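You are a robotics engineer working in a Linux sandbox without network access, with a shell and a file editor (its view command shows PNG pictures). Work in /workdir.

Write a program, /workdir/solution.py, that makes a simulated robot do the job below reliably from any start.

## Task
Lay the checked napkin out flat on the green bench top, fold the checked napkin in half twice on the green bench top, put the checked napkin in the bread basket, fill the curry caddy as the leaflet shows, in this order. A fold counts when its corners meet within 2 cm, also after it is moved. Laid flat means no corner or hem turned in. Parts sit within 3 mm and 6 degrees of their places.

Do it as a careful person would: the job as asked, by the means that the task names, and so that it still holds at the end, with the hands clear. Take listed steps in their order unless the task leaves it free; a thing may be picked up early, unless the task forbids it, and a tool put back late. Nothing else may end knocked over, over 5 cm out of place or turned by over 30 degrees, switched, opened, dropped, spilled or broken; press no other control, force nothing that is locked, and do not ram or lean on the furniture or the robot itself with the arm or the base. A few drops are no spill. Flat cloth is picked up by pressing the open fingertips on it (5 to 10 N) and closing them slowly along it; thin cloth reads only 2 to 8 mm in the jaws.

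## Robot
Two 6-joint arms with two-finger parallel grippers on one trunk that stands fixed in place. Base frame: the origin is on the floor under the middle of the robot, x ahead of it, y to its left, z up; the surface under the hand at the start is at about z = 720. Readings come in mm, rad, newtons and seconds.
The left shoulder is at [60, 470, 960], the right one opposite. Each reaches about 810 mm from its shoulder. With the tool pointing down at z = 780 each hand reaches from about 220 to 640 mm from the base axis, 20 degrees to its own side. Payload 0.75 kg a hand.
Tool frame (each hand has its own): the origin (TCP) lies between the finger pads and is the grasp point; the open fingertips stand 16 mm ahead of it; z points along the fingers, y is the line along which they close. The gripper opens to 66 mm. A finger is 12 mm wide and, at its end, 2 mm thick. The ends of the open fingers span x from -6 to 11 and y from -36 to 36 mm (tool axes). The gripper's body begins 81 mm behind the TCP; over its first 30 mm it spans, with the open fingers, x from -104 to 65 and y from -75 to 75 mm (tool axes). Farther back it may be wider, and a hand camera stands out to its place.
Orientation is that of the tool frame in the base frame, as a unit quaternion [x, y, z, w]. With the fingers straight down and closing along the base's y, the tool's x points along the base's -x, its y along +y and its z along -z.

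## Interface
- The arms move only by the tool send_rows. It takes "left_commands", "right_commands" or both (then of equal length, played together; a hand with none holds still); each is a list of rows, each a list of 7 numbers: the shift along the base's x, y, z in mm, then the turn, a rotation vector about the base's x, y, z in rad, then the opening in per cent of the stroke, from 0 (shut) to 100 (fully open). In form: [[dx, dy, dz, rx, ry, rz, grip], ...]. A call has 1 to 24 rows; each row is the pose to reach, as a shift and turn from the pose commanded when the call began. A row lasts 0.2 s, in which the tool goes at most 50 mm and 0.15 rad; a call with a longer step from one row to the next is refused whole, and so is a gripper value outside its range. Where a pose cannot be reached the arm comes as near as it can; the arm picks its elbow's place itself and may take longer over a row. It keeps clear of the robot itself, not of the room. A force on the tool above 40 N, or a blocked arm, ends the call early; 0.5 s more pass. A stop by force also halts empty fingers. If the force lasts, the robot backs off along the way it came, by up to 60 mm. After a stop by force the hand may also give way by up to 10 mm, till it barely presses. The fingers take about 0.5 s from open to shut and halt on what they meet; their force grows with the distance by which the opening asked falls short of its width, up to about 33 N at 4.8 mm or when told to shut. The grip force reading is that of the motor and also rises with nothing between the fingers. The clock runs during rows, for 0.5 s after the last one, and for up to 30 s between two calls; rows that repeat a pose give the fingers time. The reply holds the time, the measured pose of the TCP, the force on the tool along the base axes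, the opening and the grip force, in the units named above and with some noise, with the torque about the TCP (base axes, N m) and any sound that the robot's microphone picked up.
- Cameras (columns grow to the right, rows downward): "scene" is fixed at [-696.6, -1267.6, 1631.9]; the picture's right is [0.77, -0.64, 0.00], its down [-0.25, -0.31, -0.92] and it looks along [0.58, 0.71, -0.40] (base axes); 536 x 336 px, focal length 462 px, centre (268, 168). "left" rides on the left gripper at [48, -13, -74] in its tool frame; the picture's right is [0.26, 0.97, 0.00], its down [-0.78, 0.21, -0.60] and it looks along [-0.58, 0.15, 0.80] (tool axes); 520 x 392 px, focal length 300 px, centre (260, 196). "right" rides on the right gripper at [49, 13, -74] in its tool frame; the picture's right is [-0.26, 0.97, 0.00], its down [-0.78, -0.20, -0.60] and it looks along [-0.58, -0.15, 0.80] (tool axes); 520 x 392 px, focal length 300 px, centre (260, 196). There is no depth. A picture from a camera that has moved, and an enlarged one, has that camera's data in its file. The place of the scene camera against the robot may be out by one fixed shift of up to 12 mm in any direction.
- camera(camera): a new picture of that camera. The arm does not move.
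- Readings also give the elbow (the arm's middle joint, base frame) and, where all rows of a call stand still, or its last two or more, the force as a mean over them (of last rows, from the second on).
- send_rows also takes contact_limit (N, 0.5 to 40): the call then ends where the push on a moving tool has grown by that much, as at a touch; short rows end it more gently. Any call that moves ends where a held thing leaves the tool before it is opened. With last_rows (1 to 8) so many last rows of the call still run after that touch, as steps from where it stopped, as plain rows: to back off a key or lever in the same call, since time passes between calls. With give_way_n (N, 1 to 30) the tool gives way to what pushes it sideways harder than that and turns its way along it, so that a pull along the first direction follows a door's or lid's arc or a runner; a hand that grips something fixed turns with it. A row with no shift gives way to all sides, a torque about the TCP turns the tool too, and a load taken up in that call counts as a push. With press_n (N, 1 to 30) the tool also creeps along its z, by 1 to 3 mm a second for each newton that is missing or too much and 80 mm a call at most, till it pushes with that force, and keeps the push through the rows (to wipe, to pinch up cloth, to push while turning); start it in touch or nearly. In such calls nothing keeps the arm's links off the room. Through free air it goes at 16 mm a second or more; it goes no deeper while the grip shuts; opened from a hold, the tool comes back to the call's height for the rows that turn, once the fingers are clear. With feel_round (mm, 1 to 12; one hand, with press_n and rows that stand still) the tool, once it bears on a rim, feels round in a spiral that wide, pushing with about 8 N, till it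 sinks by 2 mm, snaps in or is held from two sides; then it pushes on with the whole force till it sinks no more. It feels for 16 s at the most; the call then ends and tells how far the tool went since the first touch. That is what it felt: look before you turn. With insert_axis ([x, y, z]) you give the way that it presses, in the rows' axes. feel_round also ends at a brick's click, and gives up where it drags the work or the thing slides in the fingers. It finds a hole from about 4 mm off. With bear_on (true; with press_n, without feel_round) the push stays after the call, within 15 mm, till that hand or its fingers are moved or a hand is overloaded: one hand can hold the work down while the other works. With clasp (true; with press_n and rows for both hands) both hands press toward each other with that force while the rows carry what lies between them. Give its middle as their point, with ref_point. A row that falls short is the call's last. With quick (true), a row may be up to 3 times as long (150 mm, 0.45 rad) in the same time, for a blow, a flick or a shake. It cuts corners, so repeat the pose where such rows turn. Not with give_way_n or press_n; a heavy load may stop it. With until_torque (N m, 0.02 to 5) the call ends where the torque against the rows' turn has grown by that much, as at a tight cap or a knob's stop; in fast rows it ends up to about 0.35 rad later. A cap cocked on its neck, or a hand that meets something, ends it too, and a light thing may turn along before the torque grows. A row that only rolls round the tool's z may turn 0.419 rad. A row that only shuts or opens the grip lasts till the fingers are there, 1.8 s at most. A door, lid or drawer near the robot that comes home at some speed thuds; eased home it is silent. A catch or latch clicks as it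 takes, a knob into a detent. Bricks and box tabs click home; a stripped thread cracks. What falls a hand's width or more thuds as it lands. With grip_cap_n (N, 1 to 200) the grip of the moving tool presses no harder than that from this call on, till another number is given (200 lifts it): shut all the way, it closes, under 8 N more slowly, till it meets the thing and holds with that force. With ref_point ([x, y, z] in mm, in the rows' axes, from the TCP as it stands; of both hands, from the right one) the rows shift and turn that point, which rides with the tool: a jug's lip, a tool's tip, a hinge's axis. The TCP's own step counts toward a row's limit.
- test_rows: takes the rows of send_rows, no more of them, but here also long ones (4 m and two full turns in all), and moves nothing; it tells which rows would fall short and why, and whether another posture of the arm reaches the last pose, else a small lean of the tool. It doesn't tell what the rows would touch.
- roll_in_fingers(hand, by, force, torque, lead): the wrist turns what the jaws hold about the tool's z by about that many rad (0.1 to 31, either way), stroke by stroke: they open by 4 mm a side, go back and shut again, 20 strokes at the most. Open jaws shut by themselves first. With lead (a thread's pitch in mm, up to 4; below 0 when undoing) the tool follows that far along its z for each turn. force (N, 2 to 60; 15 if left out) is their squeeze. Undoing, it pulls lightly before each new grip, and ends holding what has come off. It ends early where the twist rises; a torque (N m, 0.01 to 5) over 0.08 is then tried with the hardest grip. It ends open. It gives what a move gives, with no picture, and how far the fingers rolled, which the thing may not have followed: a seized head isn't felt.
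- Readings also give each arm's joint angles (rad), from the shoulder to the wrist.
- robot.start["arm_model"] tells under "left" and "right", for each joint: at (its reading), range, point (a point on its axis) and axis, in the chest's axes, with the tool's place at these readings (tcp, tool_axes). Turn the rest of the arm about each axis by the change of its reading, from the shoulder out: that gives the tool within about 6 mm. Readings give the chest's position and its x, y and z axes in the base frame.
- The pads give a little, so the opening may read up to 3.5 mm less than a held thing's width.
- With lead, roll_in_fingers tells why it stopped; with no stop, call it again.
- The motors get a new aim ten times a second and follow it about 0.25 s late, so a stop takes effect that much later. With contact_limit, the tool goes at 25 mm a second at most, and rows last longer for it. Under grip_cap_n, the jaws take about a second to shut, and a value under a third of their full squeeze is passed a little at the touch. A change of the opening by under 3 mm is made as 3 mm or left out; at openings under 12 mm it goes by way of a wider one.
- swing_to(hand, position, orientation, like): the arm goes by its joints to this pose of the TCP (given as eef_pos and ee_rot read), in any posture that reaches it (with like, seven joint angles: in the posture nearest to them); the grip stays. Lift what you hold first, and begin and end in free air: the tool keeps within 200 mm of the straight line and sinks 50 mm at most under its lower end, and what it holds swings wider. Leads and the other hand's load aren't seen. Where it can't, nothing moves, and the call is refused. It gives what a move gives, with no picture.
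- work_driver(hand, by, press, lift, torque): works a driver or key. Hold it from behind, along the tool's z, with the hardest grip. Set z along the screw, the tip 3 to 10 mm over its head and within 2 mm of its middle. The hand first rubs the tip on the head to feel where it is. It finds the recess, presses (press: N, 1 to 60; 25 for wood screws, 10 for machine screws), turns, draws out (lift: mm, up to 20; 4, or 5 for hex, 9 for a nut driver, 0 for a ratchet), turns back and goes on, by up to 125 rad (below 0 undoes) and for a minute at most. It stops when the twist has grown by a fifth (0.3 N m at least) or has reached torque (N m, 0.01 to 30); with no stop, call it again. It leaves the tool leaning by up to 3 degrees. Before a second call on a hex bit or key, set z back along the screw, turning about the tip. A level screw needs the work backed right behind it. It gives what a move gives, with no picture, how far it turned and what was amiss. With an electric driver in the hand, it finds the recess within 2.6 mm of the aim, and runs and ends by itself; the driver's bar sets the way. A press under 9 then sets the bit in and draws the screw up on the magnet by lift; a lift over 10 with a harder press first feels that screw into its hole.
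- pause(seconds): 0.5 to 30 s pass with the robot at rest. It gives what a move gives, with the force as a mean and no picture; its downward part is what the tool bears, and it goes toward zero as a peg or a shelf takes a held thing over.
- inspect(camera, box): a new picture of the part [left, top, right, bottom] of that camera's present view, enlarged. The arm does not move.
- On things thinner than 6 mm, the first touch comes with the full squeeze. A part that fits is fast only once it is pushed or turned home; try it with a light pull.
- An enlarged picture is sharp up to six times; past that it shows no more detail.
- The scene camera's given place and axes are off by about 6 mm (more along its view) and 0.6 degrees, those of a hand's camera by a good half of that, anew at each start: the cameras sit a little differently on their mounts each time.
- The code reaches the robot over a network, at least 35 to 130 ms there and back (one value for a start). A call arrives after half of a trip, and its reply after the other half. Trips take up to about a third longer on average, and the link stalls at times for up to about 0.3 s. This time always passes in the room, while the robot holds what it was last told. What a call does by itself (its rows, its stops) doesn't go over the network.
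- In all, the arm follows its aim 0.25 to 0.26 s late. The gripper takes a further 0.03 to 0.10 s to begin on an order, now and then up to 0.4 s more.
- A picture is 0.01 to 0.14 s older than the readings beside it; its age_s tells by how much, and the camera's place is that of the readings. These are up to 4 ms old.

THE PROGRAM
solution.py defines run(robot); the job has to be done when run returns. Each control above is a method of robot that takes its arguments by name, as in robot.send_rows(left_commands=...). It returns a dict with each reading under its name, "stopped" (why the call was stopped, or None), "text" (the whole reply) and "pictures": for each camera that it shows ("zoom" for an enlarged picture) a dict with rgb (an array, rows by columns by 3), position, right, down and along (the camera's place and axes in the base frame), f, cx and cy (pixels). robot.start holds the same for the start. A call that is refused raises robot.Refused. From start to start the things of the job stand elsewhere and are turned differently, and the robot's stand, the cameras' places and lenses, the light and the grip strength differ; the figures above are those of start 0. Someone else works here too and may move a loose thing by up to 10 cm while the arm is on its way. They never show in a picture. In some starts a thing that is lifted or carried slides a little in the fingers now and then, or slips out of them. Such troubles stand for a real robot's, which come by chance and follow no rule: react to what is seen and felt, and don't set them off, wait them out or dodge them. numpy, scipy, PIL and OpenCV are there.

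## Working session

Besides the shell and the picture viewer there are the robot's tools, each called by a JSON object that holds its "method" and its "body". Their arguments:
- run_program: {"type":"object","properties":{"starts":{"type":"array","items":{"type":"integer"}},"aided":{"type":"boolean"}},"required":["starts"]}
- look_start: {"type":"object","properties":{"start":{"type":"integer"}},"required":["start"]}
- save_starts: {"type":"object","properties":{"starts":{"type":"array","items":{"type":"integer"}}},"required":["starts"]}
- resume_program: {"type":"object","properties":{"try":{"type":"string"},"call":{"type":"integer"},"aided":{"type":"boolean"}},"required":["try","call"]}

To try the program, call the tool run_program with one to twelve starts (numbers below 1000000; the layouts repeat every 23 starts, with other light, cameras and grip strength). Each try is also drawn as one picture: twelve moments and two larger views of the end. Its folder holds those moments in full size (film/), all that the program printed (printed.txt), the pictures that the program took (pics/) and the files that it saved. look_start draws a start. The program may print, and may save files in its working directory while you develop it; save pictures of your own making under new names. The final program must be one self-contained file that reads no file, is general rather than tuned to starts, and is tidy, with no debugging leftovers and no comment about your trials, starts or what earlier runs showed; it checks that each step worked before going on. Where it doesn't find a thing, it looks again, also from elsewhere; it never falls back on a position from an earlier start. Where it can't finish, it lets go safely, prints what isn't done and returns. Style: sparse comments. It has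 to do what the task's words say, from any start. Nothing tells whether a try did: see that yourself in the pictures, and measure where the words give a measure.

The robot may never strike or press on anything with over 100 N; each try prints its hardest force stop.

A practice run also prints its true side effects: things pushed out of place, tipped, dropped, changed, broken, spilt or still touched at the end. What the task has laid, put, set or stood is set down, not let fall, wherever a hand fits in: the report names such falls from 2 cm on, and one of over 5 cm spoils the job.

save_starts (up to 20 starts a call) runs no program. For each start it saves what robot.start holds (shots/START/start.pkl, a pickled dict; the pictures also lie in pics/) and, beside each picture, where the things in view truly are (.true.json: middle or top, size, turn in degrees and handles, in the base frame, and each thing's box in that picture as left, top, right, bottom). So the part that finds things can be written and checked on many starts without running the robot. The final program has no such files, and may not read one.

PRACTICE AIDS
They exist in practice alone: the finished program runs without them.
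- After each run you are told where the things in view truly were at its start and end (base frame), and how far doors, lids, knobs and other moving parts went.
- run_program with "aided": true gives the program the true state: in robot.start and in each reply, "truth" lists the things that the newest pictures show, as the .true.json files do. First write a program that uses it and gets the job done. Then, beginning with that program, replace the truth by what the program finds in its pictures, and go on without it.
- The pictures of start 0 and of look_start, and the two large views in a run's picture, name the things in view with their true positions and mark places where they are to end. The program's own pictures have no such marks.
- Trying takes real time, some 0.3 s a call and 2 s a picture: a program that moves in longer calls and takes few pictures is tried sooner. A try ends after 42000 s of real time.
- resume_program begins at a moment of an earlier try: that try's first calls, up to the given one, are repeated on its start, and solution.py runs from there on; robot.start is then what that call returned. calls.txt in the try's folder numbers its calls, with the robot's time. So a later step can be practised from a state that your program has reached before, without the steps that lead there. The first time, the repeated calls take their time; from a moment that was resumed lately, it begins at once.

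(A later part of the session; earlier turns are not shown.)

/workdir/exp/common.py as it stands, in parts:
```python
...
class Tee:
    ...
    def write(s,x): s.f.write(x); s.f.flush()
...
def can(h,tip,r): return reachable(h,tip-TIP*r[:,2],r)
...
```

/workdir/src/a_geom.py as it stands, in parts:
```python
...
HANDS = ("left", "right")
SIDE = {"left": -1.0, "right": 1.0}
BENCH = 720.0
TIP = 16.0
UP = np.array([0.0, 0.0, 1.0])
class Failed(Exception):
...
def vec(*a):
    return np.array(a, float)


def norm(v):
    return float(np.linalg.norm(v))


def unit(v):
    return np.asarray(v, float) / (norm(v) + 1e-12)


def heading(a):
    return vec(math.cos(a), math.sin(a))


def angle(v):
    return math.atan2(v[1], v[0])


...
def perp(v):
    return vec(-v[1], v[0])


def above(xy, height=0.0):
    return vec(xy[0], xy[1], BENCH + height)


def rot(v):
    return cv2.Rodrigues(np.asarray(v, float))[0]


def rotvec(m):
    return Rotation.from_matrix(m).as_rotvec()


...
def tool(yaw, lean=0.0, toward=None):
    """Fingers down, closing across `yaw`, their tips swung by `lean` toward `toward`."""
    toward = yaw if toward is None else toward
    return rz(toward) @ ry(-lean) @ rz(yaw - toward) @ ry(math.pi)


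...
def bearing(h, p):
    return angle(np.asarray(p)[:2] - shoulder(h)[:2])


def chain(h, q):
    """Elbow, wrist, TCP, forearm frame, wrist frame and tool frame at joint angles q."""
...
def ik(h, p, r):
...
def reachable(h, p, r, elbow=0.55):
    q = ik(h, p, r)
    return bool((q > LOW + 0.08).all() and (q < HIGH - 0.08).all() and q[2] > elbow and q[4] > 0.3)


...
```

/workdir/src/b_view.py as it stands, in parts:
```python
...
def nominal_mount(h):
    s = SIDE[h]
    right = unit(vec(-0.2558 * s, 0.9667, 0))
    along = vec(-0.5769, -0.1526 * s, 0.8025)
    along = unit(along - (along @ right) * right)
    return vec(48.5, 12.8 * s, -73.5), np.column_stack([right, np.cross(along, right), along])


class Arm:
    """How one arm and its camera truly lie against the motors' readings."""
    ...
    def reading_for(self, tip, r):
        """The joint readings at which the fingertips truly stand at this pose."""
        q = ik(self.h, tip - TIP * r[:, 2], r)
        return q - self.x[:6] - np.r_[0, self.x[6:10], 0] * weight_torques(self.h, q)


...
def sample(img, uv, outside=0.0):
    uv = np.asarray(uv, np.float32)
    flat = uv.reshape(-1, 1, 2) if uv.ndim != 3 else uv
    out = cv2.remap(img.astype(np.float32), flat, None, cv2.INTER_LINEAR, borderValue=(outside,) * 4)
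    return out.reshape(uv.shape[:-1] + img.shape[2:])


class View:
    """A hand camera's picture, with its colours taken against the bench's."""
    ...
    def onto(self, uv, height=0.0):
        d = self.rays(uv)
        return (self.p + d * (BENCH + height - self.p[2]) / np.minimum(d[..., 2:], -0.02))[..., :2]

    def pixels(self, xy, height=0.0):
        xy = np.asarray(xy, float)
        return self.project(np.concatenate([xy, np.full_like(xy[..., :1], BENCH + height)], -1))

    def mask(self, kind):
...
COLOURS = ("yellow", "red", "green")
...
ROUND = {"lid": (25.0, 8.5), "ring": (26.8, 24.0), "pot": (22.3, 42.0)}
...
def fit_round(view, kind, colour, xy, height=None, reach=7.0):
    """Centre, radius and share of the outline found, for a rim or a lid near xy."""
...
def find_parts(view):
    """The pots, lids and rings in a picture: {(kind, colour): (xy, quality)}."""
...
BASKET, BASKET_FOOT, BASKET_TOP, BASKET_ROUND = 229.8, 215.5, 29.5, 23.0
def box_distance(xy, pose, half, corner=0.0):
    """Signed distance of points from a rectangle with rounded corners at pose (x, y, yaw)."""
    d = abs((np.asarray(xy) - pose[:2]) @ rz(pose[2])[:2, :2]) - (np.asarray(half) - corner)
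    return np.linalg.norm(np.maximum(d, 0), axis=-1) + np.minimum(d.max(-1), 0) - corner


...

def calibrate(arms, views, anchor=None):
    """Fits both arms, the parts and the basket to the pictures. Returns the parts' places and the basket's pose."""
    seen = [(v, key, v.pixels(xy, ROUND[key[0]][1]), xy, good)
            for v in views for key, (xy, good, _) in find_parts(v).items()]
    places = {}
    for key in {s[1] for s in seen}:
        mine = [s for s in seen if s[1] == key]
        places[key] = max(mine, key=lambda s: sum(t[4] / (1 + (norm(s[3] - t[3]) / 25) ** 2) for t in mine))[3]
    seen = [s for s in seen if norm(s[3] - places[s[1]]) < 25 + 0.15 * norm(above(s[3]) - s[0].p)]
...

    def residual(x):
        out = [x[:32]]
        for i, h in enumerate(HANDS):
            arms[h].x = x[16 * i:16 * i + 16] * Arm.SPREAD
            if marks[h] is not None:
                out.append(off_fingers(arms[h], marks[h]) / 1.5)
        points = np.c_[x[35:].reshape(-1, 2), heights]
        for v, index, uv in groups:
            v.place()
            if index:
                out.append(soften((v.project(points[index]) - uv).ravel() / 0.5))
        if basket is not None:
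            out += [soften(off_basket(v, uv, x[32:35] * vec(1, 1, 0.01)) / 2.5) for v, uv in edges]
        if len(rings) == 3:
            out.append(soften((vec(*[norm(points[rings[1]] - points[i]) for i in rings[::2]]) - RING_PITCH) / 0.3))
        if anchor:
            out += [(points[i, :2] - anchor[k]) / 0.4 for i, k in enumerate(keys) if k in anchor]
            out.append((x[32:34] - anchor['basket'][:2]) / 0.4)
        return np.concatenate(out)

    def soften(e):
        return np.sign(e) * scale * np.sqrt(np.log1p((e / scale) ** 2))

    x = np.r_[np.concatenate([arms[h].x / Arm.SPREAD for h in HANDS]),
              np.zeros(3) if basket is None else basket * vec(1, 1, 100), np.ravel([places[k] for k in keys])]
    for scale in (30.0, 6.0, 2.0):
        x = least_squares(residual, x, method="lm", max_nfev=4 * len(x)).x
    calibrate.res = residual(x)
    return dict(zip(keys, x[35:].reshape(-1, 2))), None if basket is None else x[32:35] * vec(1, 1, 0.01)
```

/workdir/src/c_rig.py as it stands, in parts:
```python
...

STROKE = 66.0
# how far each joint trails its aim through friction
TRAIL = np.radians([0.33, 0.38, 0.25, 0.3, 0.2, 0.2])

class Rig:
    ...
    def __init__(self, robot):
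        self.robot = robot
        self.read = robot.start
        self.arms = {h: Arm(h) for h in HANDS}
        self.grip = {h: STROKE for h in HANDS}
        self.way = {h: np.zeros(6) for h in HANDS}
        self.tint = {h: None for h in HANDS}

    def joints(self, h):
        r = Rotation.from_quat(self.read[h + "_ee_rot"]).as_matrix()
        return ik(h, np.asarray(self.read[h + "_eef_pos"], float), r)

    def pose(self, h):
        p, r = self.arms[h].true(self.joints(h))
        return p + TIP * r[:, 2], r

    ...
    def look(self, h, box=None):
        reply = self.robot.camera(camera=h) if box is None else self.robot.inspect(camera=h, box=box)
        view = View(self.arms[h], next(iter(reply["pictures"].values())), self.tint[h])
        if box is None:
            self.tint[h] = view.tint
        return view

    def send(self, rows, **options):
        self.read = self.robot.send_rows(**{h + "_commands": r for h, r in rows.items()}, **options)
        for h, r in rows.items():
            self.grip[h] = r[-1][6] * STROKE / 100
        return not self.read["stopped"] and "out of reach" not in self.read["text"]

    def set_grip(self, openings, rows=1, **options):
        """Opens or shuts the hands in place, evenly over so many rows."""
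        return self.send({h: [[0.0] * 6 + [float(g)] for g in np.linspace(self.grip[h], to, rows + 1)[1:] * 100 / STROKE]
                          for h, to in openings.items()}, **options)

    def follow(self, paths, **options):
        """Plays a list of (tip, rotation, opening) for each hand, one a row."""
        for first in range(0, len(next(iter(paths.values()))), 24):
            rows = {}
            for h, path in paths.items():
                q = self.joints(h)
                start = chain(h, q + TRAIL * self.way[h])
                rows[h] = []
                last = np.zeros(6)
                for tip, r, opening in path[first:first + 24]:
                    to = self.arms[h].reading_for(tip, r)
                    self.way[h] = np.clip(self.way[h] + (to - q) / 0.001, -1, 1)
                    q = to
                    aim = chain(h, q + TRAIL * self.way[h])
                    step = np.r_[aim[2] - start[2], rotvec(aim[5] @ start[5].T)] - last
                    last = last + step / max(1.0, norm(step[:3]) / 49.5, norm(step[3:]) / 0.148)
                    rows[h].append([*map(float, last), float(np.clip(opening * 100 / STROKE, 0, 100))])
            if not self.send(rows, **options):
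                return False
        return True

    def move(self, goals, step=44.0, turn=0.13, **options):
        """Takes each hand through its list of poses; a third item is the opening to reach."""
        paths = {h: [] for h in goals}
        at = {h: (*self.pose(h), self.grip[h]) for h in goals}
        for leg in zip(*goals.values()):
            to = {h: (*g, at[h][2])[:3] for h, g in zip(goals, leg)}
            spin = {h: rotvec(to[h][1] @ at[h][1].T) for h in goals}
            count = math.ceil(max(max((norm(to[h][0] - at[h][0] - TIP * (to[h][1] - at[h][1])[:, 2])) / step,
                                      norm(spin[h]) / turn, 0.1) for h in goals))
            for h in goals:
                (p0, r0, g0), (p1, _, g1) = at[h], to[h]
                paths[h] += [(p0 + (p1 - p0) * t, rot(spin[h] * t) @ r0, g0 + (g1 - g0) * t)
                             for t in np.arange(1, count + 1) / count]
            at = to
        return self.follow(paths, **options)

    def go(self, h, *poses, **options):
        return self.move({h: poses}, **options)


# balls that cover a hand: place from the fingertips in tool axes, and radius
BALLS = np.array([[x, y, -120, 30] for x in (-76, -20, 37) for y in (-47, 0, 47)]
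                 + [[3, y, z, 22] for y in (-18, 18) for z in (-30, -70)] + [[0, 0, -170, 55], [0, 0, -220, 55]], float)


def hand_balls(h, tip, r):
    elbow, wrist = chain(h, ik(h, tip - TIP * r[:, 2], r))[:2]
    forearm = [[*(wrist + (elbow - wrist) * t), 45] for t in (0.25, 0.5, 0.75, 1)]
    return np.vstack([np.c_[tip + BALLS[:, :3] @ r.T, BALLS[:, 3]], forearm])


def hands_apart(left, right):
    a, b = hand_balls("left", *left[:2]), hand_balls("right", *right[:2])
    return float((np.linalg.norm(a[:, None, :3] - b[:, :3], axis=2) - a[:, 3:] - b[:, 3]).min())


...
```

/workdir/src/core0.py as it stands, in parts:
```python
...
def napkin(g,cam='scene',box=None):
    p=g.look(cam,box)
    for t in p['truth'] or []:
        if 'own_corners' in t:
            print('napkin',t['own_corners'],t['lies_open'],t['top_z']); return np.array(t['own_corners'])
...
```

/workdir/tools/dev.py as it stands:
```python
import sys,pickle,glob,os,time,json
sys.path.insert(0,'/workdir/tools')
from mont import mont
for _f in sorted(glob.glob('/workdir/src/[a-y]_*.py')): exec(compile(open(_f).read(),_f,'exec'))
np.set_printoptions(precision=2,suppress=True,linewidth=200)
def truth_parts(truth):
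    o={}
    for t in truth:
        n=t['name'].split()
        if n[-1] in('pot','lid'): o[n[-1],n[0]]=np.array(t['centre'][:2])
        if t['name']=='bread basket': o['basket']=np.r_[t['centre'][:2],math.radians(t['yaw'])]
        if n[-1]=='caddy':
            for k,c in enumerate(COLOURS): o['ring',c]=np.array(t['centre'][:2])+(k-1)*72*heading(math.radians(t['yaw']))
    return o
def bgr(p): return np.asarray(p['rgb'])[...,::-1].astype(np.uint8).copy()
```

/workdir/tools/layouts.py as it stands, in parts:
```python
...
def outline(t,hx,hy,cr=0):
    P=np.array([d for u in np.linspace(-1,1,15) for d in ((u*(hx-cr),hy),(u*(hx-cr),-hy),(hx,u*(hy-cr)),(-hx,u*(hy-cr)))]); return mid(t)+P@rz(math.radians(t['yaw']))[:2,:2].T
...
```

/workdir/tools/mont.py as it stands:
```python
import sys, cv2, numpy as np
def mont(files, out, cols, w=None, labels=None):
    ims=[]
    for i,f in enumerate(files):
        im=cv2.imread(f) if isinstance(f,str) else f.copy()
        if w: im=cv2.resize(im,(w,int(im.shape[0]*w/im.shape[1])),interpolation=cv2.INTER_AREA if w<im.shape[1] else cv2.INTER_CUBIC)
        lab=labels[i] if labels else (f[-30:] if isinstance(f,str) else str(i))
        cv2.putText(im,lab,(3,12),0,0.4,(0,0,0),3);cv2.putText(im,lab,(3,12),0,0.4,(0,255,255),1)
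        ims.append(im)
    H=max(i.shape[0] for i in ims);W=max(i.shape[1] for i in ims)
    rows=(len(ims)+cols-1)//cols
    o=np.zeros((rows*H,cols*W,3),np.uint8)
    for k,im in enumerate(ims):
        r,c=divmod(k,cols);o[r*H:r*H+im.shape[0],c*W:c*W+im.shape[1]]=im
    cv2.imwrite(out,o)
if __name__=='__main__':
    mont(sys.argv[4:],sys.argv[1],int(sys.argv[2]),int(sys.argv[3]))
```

```bash
cd /workdir && python3 - <<'E'
s=open('src/c_rig.py').read()
old=s[s.index("    def follow(self"):s.index("    def move(self")]
new='''    def follow(self, paths, **options):
        """Plays a list of (tip, rotation, opening) for each hand, one a row."""
        pace = 3.0 if options.get("quick") else 1.0
        for first in range(0, len(next(iter(paths.values()))), 24):
            rows = {}
            for h, path in paths.items():
                q = self.joints(h)
                start = chain(h, q + TRAIL * self.way[h])
                rows[h] = []
                last = np.zeros(6)
                for tip, r, opening in path[first:first + 24]:
                    to = self.arms[h].reading_for(tip, r)
                    self.way[h] = np.clip(self.way[h] + (to - q) / 0.001, -1, 1)
                    q = to
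                    aim = chain(h, q + TRAIL * self.way[h])
                    step = np.r_[aim[2] - start[2], rotvec(aim[5] @ start[5].T)] - last
                    last = last + step / max(1.0, norm(step[:3]) / 49.5 / pace, norm(step[3:]) / 0.148 / pace)
                    rows[h].append([*map(float, last), float(np.clip(opening * 100 / STROKE, 0, 100))])
            if not self.send(rows, **options):
                return False
        return True

    def swing(self, goals, quick=True):
        """Takes the hands through free air by their joints, easing in and out."""
        ends = {h: (joints_at(h, *self.pose(h)), joints_at(h, *g[:2])) for h, g in goals.items()}
        share = np.linspace(0, 1, 9)
        speed = 0.0
        for h, (a, b) in ends.items():
            poses = [chain(h, a + (b - a) * t) for t in share]
            speed = max(speed, *[8 * max(norm(p[2] - q[2]) / 44, norm(rotvec(p[5] @ q[5].T)) / 0.13)
                                 for p, q in zip(poses, poses[1:])])
        steps = np.r_[0.5, np.ones(int(speed / (2.4 if quick else 1.0))), 0.5, 0.15]
        share = np.cumsum(steps) / steps.sum()
        paths = {h: [(*pose_at(h, a + (b - a) * t), (*goals[h], self.grip[h])[2]) for t in share]
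                 for h, (a, b) in ends.items()}
        return self.follow(paths, quick=True)

'''
s=s.replace(old,new)
s=s.replace('''        return self.move({h: poses}, **options)
''','''        return self.move({h: poses}, **options)

    def settle(self, h, tip, r, within=0.8):
        """Goes to a pose and corrects what the soft joints leave over."""
        for _ in range(4):
            if not self.go(h, (tip, r)) or norm(self.pose(h)[0] - tip) < within:
                break

    def touch(self, hands, force, rows=6):
        """Lowers the fingertips till they press with that force."""
        self.set_grip({h: self.grip[h] for h in hands}, rows, press_n=force, insert_axis=[0, 0, -1])

    def rise(self, hands, height):
        poses = {h: self.pose(h) for h in hands}
        low = {h: [(above(p, height), r)] for h, (p, r) in poses.items() if p[2] < BENCH + height - 25}
        if low:
            self.move(low)
''')
old=s[s.index("def hand_balls"):]
new='''def joints_at(h, tip, r):
    return ik(h, tip - TIP * r[:, 2], r)


def pose_at(h, q):
    c = chain(h, q)
    return c[2] + TIP * c[5][:, 2], c[5]


def hand_balls(h, tip, r):
    elbow, wrist = chain(h, joints_at(h, tip, r))[:2]
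    forearm = [[*(wrist + (elbow - wrist) * t), 45] for t in (0.25, 0.5, 0.75, 1)]
    return np.vstack([np.c_[tip + BALLS[:, :3] @ r.T, BALLS[:, 3]], forearm])


def hands_apart(left, right):
    a, b = hand_balls("left", *left[:2]), hand_balls("right", *right[:2])
    return float((np.linalg.norm(a[:, None, :3] - b[:, :3], axis=2) - a[:, 3:] - b[:, 3]).min())


def can_reach(h, tip, r):
    """Whether the joints allow the pose and the hand stays off the robot's own stand."""
    balls = tip + BALLS[:, :3] @ r.T
    off_stand = np.maximum(balls[:, 0] - STAND_FRONT, balls[:, 2] - STAND_TOP) > BALLS[:, 3]
    return bool(off_stand.all()) and reachable(h, tip - TIP * r[:, 2], r)


def viewpoint(h, xy, height, yaws=None):
    """A pose from which the camera sees xy between the fingers, as nearly from above as it can."""
    shift, turn = nominal_mount(h)
    ray = turn @ unit(vec(0.07 * SIDE[h], 0, 1))
    toward = bearing(h, xy)
    for back in np.arange(0, 1.3, 0.08):
        eye = above(xy - heading(toward) * back * height, height)
        for yaw in toward - SIDE[h] * vec(0.6, 1.2, 1.8) if yaws is None else yaws:
            axis = np.cross(tool(yaw) @ ray, unit(above(xy) - eye))
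            r = rot(unit(axis) * math.asin(norm(axis))) @ tool(yaw)
            tip = eye - r @ shift + TIP * r[:, 2]
            if can_reach(h, tip, r):
                return tip, r, STROKE
    raise Failed("a place on the bench is out of the cameras' reach")
'''
s=s.replace(old,new)
s=s.replace("STROKE = 66.0\n","STROKE = 66.0\nSTAND_FRONT, STAND_TOP = 172.0, 885.0\n")
s=s.replace("self.grip = {h: STROKE for h in HANDS}","self.grip = {h: self.opening(h) for h in HANDS}")
open('src/c_rig.py','w').write(s)
s=open('src/b_view.py').read()
s=s.replace("def calibrate(arms, views, anchor=None):","def calibrate(arms, views):")
a=s.index("        if anchor:"); b=s.index("        return np.concatenate(out)")
s=s[:a]+s[b:]
s=s.replace("    calibrate.res = residual(x)\n","    residual(x)\n")
s=s.replace("q = ik(self.h, tip - TIP * r[:, 2], r)","q = joints_at(self.h, tip, r)")
open('src/b_view.py','w').write(s)
E
cat > src/d_bench.py <<'E'


# ---------------------------------------------------------------- the bench and what stands on it

CELL = 4.0
MAP = np.dstack(np.meshgrid(np.arange(120, 820, CELL), np.arange(-640, 820, CELL), indexing="ij"))
LOOSE = [(kind, colour) for kind in ("pot", "lid") for colour in COLOURS]
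CADDY_HALF = (110.0, 38.0)
NAPKIN = 330.0


def disc(cells):
    return cv2.getStructuringElement(cv2.MORPH_ELLIPSE, (cells, cells))


def opened(mask, cells):
    return cv2.morphologyEx(mask.astype(np.uint8), cv2.MORPH_OPEN, disc(cells)) > 0


def largest(mask, weight=None):
    count, label = cv2.connectedComponents(mask.astype(np.uint8), connectivity=4)
    size = np.bincount(label.ravel(), (mask if weight is None else mask & weight).ravel(), count)
    return (label == size.argmax()) & mask


def filled_hull(mask):
    out = np.zeros(mask.shape, np.uint8)
    if mask.any():
        cv2.fillConvexPoly(out, cv2.convexHull(np.argwhere(mask)[:, ::-1].astype(np.int32)), 1)
    return out > 0


def distance_to(mask):
    return CELL * (ndimage.distance_transform_edt(~mask) - ndimage.distance_transform_edt(mask))


def on_map(field, xy):
    return sample(field, (np.asarray(xy)[..., 1::-1] - MAP[0, 0, ::-1]) / CELL, 999.0)


class Bench:
    """The bench top as a map, with the places of the things on it."""

    def __init__(self, views, parts, basket):
        self.parts, self.basket = parts, basket
        free, red = np.zeros((2, *MAP.shape[:2]), bool)
        for v in views:
            uv = v.pixels(MAP)
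            seen = (sample(v.free, uv) > 0.99) & (np.linalg.norm(MAP - v.p[:2], axis=2) < 1.3 * (v.p[2] - BENCH))
            free |= seen & (sample(v.mask("bench"), uv) > 0.9)
            red |= seen & (sample(v.mask("red"), uv) > 0.9)
        top = filled_hull(largest(opened(free, 5)))
        self.front = float(np.median(MAP[top.argmax(0), 0, 0][top.any(0)]))
        self.to_wall = distance_to(~top[len(top) // 2][None].repeat(len(top), 0))
        known = self.to_parts(MAP) < 12
        known |= self.to_caddy(MAP) < 12
        known |= box_distance(MAP, basket, BASKET / 2) < 15
        holes = opened(top & ~free & ~known, 7)
        # the leaflet is the large thing at the back
        back = largest(holes, MAP[..., 0] > 700)
        self.to_leaflet = distance_to(filled_hull(back & (MAP[..., 0] > 560)))
        heap = largest(holes & ~back, red)
        self.heap = MAP[heap].mean(0) if heap.any() else None

    def caddy(self):
        rings = np.array([self.parts["ring", c] for c in COLOURS])
        return np.r_[rings.mean(0), angle(rings[2] - rings[0])]

    def to_caddy(self, xy):
        return box_distance(xy, self.caddy(), CADDY_HALF)

    def to_parts(self, xy, but=None):
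        others = [self.parts[k] for k in LOOSE if k in self.parts and k != but] + [vec(9999, 0)]
        return np.linalg.norm(np.asarray(xy)[..., None, :] - np.array(others), axis=-1).min(-1) - 25

    def headroom(self, h, tip, r):
        """How far the hand and forearm stay from the walls and the leaflet, which slopes back."""
        balls = hand_balls(h, tip, r)
        height = balls[:, 2] - BENCH - balls[:, 3] / 2
        leaflet = on_map(self.to_leaflet, balls[:, :2] - np.outer(np.minimum(0.33 * height, 80), (1, 0)))
        return float((np.minimum(np.maximum(leaflet, height - 260), on_map(self.to_wall, balls)) - balls[:, 3]).min())

    def work_place(self):
        """Where the open napkin has most room, near the middle between the arms."""
        rim = np.array([p for u in np.linspace(-1, 1, 17) for p in ((u, 1), (1, u))]) * NAPKIN / 2
        places = [vec(x, y) for x in np.arange(385, 460, 5.0) for y in np.arange(-60, 70, 5.0)]
        return max(places, key=lambda c: min(self.to_caddy(c + rim).min(), 40)
                   + min(on_map(self.to_leaflet, c + rim).min(), 35)
                   + 3 * min(c[0] - NAPKIN / 2 - self.front, 15) - 0.1 * abs(c[1] - 20) - 0.1 * c[0])
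E
cat > src/g_caddy.py <<'E'


# ---------------------------------------------------------------- pots and lids

HOME = {"left": (vec(340, 380, 900), tool(-0.4), STROKE), "right": (vec(340, -360, 900), tool(0.4), STROKE)}
# how far under the measured circle the fingertips grip, and the opening that they then read
GRIP_DEPTH = {"pot": 19.0, "lid": -4.0}
GRIP_WIDTH = {"pot": (38.0, 53.0), "lid": (8.0, 19.0)}
CADDY_FLOOR = 10.0
SEATED = {"pot": CADDY_FLOOR + 42.0, "lid": CADDY_FLOOR + 46.0}


class Parts:
    """Finds, lifts and sets down pots and lids with the left hand."""

    def __init__(self, rig, bench):
        self.rig, self.bench = rig, bench

    def travel(self, tip, r, opening, quick=True):
        rig = self.rig
        rig.rise(["left"], 125)
        a, b = joints_at("left", *rig.pose("left")), joints_at("left", tip, r)
        between = [pose_at("left", a + (b - a) * t) for t in (0.25, 0.5, 0.75)]
        if not all(self.bench.headroom("left", *p) > 5 and can_reach("left", *p) for p in between):
            rig.swing({"left": (*HOME["left"][:2], opening)}, quick)
        if not rig.swing({"left": (tip, r, opening)}, quick):
            rig.swing({"left": (*HOME["left"][:2], opening)}, quick)
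            rig.swing({"left": (tip, r, opening)}, quick)

    def attitude(self, xy, key, leans=(0, 0.12, -0.12, 0.24, -0.24, 0.36, -0.36, 0.48), cloth=None):
        """The turn of the hand with most room at xy, as (room, yaw, lean)."""
        options = []
        toward = bearing("left", xy)
        for lean in leans:
            for yaw in toward + np.arange(-2.4, 2.41, 0.2):
                r = tool(yaw, lean)
                if not all(can_reach("left", above(xy, z), r) for z in (12, 125)):
                    continue
                fingers = xy + np.outer([-48, -36, 36, 48], perp(heading(yaw)))
                room = self.bench.to_parts(fingers, key).min() - 8
                if self.bench.to_caddy(xy) > 0:
                    room = min(room, self.bench.to_caddy(fingers).min() - 4)
                if cloth is not None:
                    room = min(room, np.maximum(cloth.distance(fingers), -10).min() + 4)
                room = min(room, 18, self.bench.headroom("left", above(xy, 12), r) - 4)
                options.append((room - 12 * abs(lean) - 2.5 * abs(yaw - toward), yaw, lean))
            if options and max(options)[0] > 12:
                break
        return max(options, default=None)

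    def spot(self, key, near, view=None):
        """The middle of a part's circle in space, with its distance taken from its size."""
        view = view or self.rig.look("left")
        fit = fit_round(view, *key, near[:2], near[2] - BENCH, reach=10.0)
        if fit is None or fit[2] < 0.4 or abs(fit[1] / ROUND[key[0]][0] - 1) > 0.14:
            return None
        return view.p + (above(fit[0], near[2] - BENCH) - view.p) * ROUND[key[0]][0] / fit[1]

    def search(self, key):
        """Looks for a part from above, first where it was last seen."""
        last = [self.bench.parts[key]] if key in self.bench.parts else []
        for xy in last + [vec(x, y) for y in (420, 230, 540, 30) for x in (340, 520)]:
            self.travel(*viewpoint("left", xy, 400))
            found = find_parts(self.rig.look("left"))
            self.bench.parts.update({k: f[0] for k, f in found.items()
                                     if k[0] == "ring" or self.bench.to_caddy(f[0]) > 0})
            if key in found:
                self.bench.parts[key] = found[key][0]
                return
        raise Failed("the %s %s was not found" % key[::-1])

    def holds(self, kind):
        return GRIP_WIDTH[kind][0] < self.rig.opening("left") < GRIP_WIDTH[kind][1]

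    def pick(self, key, height=None, cloth=None):
        """Takes a part up. Returns the hand's lean and where the part's circle lies from the fingertips."""
        rig, kind = self.rig, key[0]
        for _ in range(7):
            if key not in self.bench.parts:
                self.search(key)
            at = above(self.bench.parts[key], height or ROUND[kind][1])
            best = self.attitude(at[:2], key, cloth=cloth)
            if best is None:
                raise Failed("the %s %s is out of reach" % key[::-1])
            r = tool(*best[1:])
            self.travel(at - (135 + BENCH - at[2]) * r[:, 2], r, STROKE)
            for gap in (30 + 12 * (kind == "lid"), None):
                seen = self.spot(key, at)
                if seen is None:
                    break
                at = seen
                self.bench.parts[key] = at[:2]
                if gap:
                    rig.go("left", (at - gap * r[:, 2], r), step=35)
            if seen is None:
                height = None
                self.search(key)
                continue
            tip = at + GRIP_DEPTH[kind] * r[:, 2] if kind == "pot" else at + 19 * UP + 15 * r[:, 2]
            rig.go("left", (at - 8 * r[:, 2] if kind == "pot" else tip - 18 * r[:, 2], r, 66 if kind == "pot" else 36))
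            rig.settle("left", tip, r, 2.0)
            rig.set_grip({"left": 0}, grip_cap_n=20)
            tip, r = rig.pose("left")
            if self.holds(kind):
                rig.go("left", (tip + 25 * UP, r), (above(tip, 125), r), step=30)
                if self.holds(kind):
                    return best[2], (at - tip) @ r * vec(1, 0, 1)
            else:
                rig.set_grip({"left": STROKE})
            height = None
        raise Failed("the %s %s could not be lifted" % key[::-1])

    def in_hand(self, key, offset, view):
        """Where the held part's circle is now, as it may have slid in the fingers."""
        tip, r = self.rig.pose("left")
        seen = self.spot(key, tip + r @ offset, view)
        return offset if seen is None else (seen - tip) @ r

    def let_go(self, kind):
        rig = self.rig
        rig.set_grip({"left": 62 if kind == "pot" else 34}, 2)
        tip, r = rig.pose("left")
        rig.go("left", (tip - 30 * r[:, 2], r), (tip - 70 * r[:, 2], r, STROKE), step=30)

    def put(self, key, held, goal, target=None):
        """Sets the held part down with its circle at goal, or over the target (key, place) as seen from close by."""
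        rig, (lean, offset) = self.rig, held
        best = self.attitude(goal[:2], key, (lean,)) or self.attitude(goal[:2], key)
        if best is None:
            raise Failed("the place for the %s %s is out of reach" % key[::-1])
        r = tool(*best[1:])
        aside = heading(best[1]) * (38 if target else 0)
        if self.bench.headroom("left", above(goal[:2] + aside, 125), r) < 8 or not can_reach("left", above(goal[:2] + aside, 125), r):
            aside *= 0.3
        self.travel(above(goal[:2] + aside, 135) - np.r_[(r @ offset)[:2], 0], r, 0, quick=False)
        if not self.holds(key[0]):
            return False
        view = rig.look("left")
        offset = self.in_hand(key, offset, view)
        if target:
            seen = self.spot(*target, view)
            if seen is not None:
                goal = goal + seen - target[1]
        tip = goal - r @ offset
        rig.go("left", (tip + 40 * UP, r))
        rig.settle("left", tip + (17 if key[0] == "pot" and target else 9) * UP, r, 0.8 if target else 5)
        rig.go("left", (tip + 4 * UP, r), (tip - UP, r), step=7)
        rig.touch(["left"], 3, 3)
        self.let_go(key[0])
        self.bench.parts[key] = goal[:2]
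        return True

    def parking(self, key, work, cloth):
        """A free place for a part, out of the napkin's way."""
        bench = self.bench
        places = MAP[::3, ::3].reshape(-1, 2)
        places = places[(places[:, 1] > work[1] + NAPKIN / 2 + 85) & (places[:, 0] > max(bench.front + 45, 265))]
        room = np.min([bench.to_parts(places, key) - 25, bench.to_caddy(places) - 20, cloth.distance(places) - 30,
                       on_map(bench.to_wall, places) - 60, on_map(bench.to_leaflet, places) - 70], 0)
        for i in np.argsort(0.03 * np.linalg.norm(places - bench.parts[key], axis=1) - np.minimum(room, 35))[:40]:
            if room[i] > 8 and self.attitude(places[i], key, (0,)):
                return places[i]
        raise Failed("there is no room to put the %s %s aside" % key[::-1])

    def move_aside(self, key, work, cloth):
        for _ in range(4):
            held = self.pick(key, cloth=cloth)
            if self.put(key, held, above(self.parking(key, work, cloth), ROUND[key[0]][1])):
                return
            self.search(key)
        raise Failed("the %s %s could not be put aside" % key[::-1])
E
```

```text
(no output)
```

```bash
cd /workdir && python3 - <<'E'
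s=open('src/g_caddy.py').read()
s=s.replace('''# how far under the measured circle the fingertips grip, and the opening that they then read
GRIP_DEPTH = {"pot": 19.0, "lid": -4.0}''','''# the grip lies so far above the measured circle, and the fingertips reach so far past it
GRIP_PLACE = {"pot": (-9.0, 10.0), "lid": (11.0, 6.0)}''')
s=s.replace('''tip = at + GRIP_DEPTH[kind] * r[:, 2] if kind == "pot" else at + 19 * UP + 15 * r[:, 2]
            rig.go("left", (at - 8 * r[:, 2] if kind == "pot" else tip - 18 * r[:, 2], r, 66 if kind == "pot" else 36))''',
'''tip = at + GRIP_PLACE[kind][0] * UP + GRIP_PLACE[kind][1] * r[:, 2]
            rig.go("left", (tip - 26 * r[:, 2], r, STROKE if kind == "pot" else 36))''')
s=s.replace('''        if not self.holds(key[0]):
            return False''','''        if not self.holds(key[0]):
            return None''')
s=s.replace('''        self.bench.parts[key] = goal[:2]
        return True''','''        self.bench.parts[key] = goal[:2]
        return goal''')
s=s.replace('''ROUND[key[0]][1])):
                return
''','''ROUND[key[0]][1])) is not None:
                return
''')
s=s.replace('''as seen from close by."""''','''as seen from close by.

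        Returns where that is, or None if the part was lost on the way."""''')
s+='''
    def seat(self, key):
        """Puts a pot in its ring or a lid on its pot, and tries again if it does not sit there."""
        kind, colour = key
        under = ("ring", colour) if kind == "pot" else ("pot", colour)
        under_height = ROUND["ring"][1] if kind == "pot" else SEATED["pot"]
        height = None
        for _ in range(4):
            held = self.pick(key, height)
            xy = self.bench.parts[under]
            goal = self.put(key, held, above(xy, SEATED[kind]), (under, above(xy, under_height)))
            seen = None if goal is None else self.spot(key, goal)
            if seen is None:
                height = None
                self.search(key)
                continue
            self.bench.parts[key], height = seen[:2], seen[2] - BENCH
            if norm((seen - goal)[:2]) < 2.4 and seen[2] - goal[2] < 4.5:
                return
        raise Failed("the %s %s does not sit in its place" % key[::-1])

    def fill_caddy(self):
        for key in LOOSE:
            self.seat(key)
'''
open('src/g_caddy.py','w').write(s)
E
cat > src/e_cloth.py <<'E'


# ---------------------------------------------------------------- seeing the napkin

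FINE = 2.0
GRID = np.dstack(np.meshgrid(np.arange(120, 740, FINE), np.arange(-500, 440, FINE), indexing="ij"))
CHECK = 35.0
PINCH = 60.0
HEM_INSET = 41.0


def on_grid(field, xy, outside=0.0):
    return sample(field, (np.asarray(xy)[..., ::-1] - GRID[0, 0, ::-1]) / FINE, outside)


class Cloth:
    """The napkin's outline and weave as seen from above; earlier views count first."""

    def __init__(self, views, bench, height=2.0):
        cover, self.dye = np.zeros((2, *GRID.shape[:2]), np.float32)
        self.unseen = np.ones(GRID.shape[:2], bool)
        for v in views:
            uv = v.pixels(GRID, height)
            new = self.unseen & (sample(v.free, uv) > 0.99)
            cover[new] = sample(v.mask("napkin"), uv)[new]
            self.dye[new] = 1 - np.exp(-sample(v.a, uv)[new])
            self.unseen &= ~new
        mask = (cover > 0.5) & (on_map(bench.to_leaflet, GRID) > 6) & (bench.to_caddy(GRID) > 4)
        for key in set(LOOSE) & set(bench.parts):
            for xy in (bench.parts[key], views[0].onto(views[0].pixels(bench.parts[key], ROUND[key[0]][1]), height)):
                mask &= np.linalg.norm(GRID - xy, axis=2) > 27
        mask = cv2.morphologyEx(mask.astype(np.uint8), cv2.MORPH_CLOSE, disc(3))
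        self.mask = ndimage.binary_fill_holes(largest(opened(mask, 3), self.dye > 0.55))
        self.points = GRID[self.mask]
        self.area = len(self.points) * FINE ** 2 / NAPKIN ** 2
        self.found = self.area > 0.06
        if not self.found:
            return
        self.middle = self.points.mean(0)
        self.depth = FINE * (ndimage.distance_transform_edt(self.mask) - ndimage.distance_transform_edt(~self.mask))
        line = max(cv2.findContours(self.mask.astype(np.uint8), cv2.RETR_EXTERNAL, cv2.CHAIN_APPROX_NONE)[0], key=len)
        self.outline = GRID[line[:, 0, 1], line[:, 0, 0]]
        hidden = on_grid(cv2.dilate(self.unseen.astype(np.uint8), disc(5)), self.outline) > 0
        self.hidden = self.outline[hidden].mean(0) if hidden.sum() > 3 else None

    def distance(self, xy):
        return -on_grid(self.depth, xy, -999.0)

    def hem_likeness(self, edge, inward):
        """How much the weave inside each edge point looks like flat cloth that ends in a hem there."""
        deep, along = [g.ravel() for g in np.meshgrid(np.arange(3, 72, 3.0), np.arange(-18, 19, 3.0))]
        across = inward[:, ::-1] * vec(-1, 1)
        xy = edge[:, None] + deep[:, None] * inward[:, None] + along[:, None] * across[:, None]
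        dye = on_grid(self.dye, xy)
        dye -= dye.mean(1, keepdims=True)
        rows, columns = [dye @ np.exp(2j * math.pi * u / CHECK) / len(u) for u in (deep, along)]
        flat = np.clip(4 * abs(rows) * abs(columns) / (dye.var(1) + 1e-6) / 0.8, 0, 1)
        # a hem runs along the middle of a stripe
        return flat, flat * np.cos(np.angle(rows)) ** 4

    def holds(self):
        """Places to pinch just inside the outline: edge point, inward direction, flatness and hem likeness."""
        line = ndimage.gaussian_filter1d(self.outline, 1.0, axis=0, mode="wrap")
        along = np.roll(line, -7, 0) - np.roll(line, 7, 0)
        inward = along[:, ::-1] * vec(-1, 1) / (np.linalg.norm(along, axis=1, keepdims=True) + 1e-9)
        inward *= np.sign((self.distance(line - 5 * inward) - self.distance(line + 5 * inward)).sum())
        edge, inward = (line - inward * FINE / 2)[::2], inward[::2]
        tips = [edge + inward * (HEM_INSET + k * PINCH / 2) for k in (-1, 0, 1)]
        fits = (self.distance(tips[0]) < -7) & (self.distance(tips[1]) < -14) & (self.distance(tips[2]) < -12)
        edge, inward = edge[fits], inward[fits]
        return (edge, inward, *self.hem_likeness(edge, inward))

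    def box(self):
        """Corners of the smallest rectangle round the napkin."""
        (x, y), (a, b), turn = cv2.minAreaRect(self.outline.astype(np.float32))
        return cv2.boxPoints(((x, y), (a + FINE, b + FINE), turn)).astype(float)

    def corners(self):
        """The outline's farthest point toward each corner of its box."""
        box = self.box()
        outward = [unit(unit(box[i] - box[i - 1]) + unit(box[i] - box[i - 3])) for i in range(4)]
        return np.array([self.outline[np.argmax(self.outline @ d)] + d * FINE for d in outward])
E
cat > /tmp/hm.py <<'E'
import sys; sys.path.insert(0,'/workdir/tools')
from dev import *
cal=pickle.load(open('/workdir/cal006.pkl','rb'))
ims=[];lab=[]
def bench_of(s):
    L=pickle.load(open(f'/workdir/runs/006_start{s}/log.pkl','rb')); arms={h:Arm(h) for h in HANDS}
    for h in HANDS: arms[h].x=cal[s][h]
    T={}
    for p in L: T.update(truth_parts(p['truth'] or []))
    b=T.pop('basket'); return Bench([View(arms[p['cam']],p) for p in L if p['cam']!='scene' and p['f']<301],T,b),arms
for s in (0,2,3,5,8,9,11):
    B,arms=bench_of(s); print(s,B.front,B.heap,B.work_place())
    L=pickle.load(open(f'/workdir/runs/009_start{s}/log.pkl','rb'))
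    for i,p in enumerate(L):
        if p['cam']=='left' and p['f']>301 and p['tag'] in('state0','state1','state3') and len(ims)<20 and not(s in(0,5) and p['tag']=='state1'):
            B.parts.update({k:v for k,v in truth_parts(p['truth']).items() if k!='basket'})
            t=time.time(); V=[View(arms['left'],p),View(arms['left'],L[i-1])]; c=Cloth(V,B); e,n,fl,hm=c.holds(); t=time.time()-t
            G=np.dstack(np.meshgrid(np.arange(-220,220,1.375),np.arange(-220,220,1.375))); m=c.middle; xy=np.dstack([m[0]-G[...,1],m[1]-G[...,0]])
            im=sample(bgr(p),V[0].pixels(xy,2)).astype(np.uint8); P=lambda q:(int((m[1]-q[1]+220)/1.375),int((m[0]-q[0]+220)/1.375))
            for a,b,f,k in zip(e,n,fl,hm): cv2.line(im,P(a),P(a-b*20*f),(0,255,255)); cv2.line(im,P(a),P(a-b*20*k),(255,0,0),2)
            ims.append(im); lab.append(f'{s} {p["tag"]} {c.area:.2f} {t:.1f}')
mont(ims,'/workdir/view/a.png',5,320,lab)
E
python3 /tmp/hm.py
```

```text
0 156.0 [305.94  94.89] [385. -60.]
2 188.0 [423.7   54.14] [385.  20.]
3 188.0 [392.6    3.54] [385.  20.]
5 152.0 [347.71  74.07] [385.  20.]
8 240.0 [485.04  75.38] [420.  20.]
9 240.0 [449.56  83.48] [420.  20.]
11 188.0 [472.26  86.98] [385.   0.]
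```

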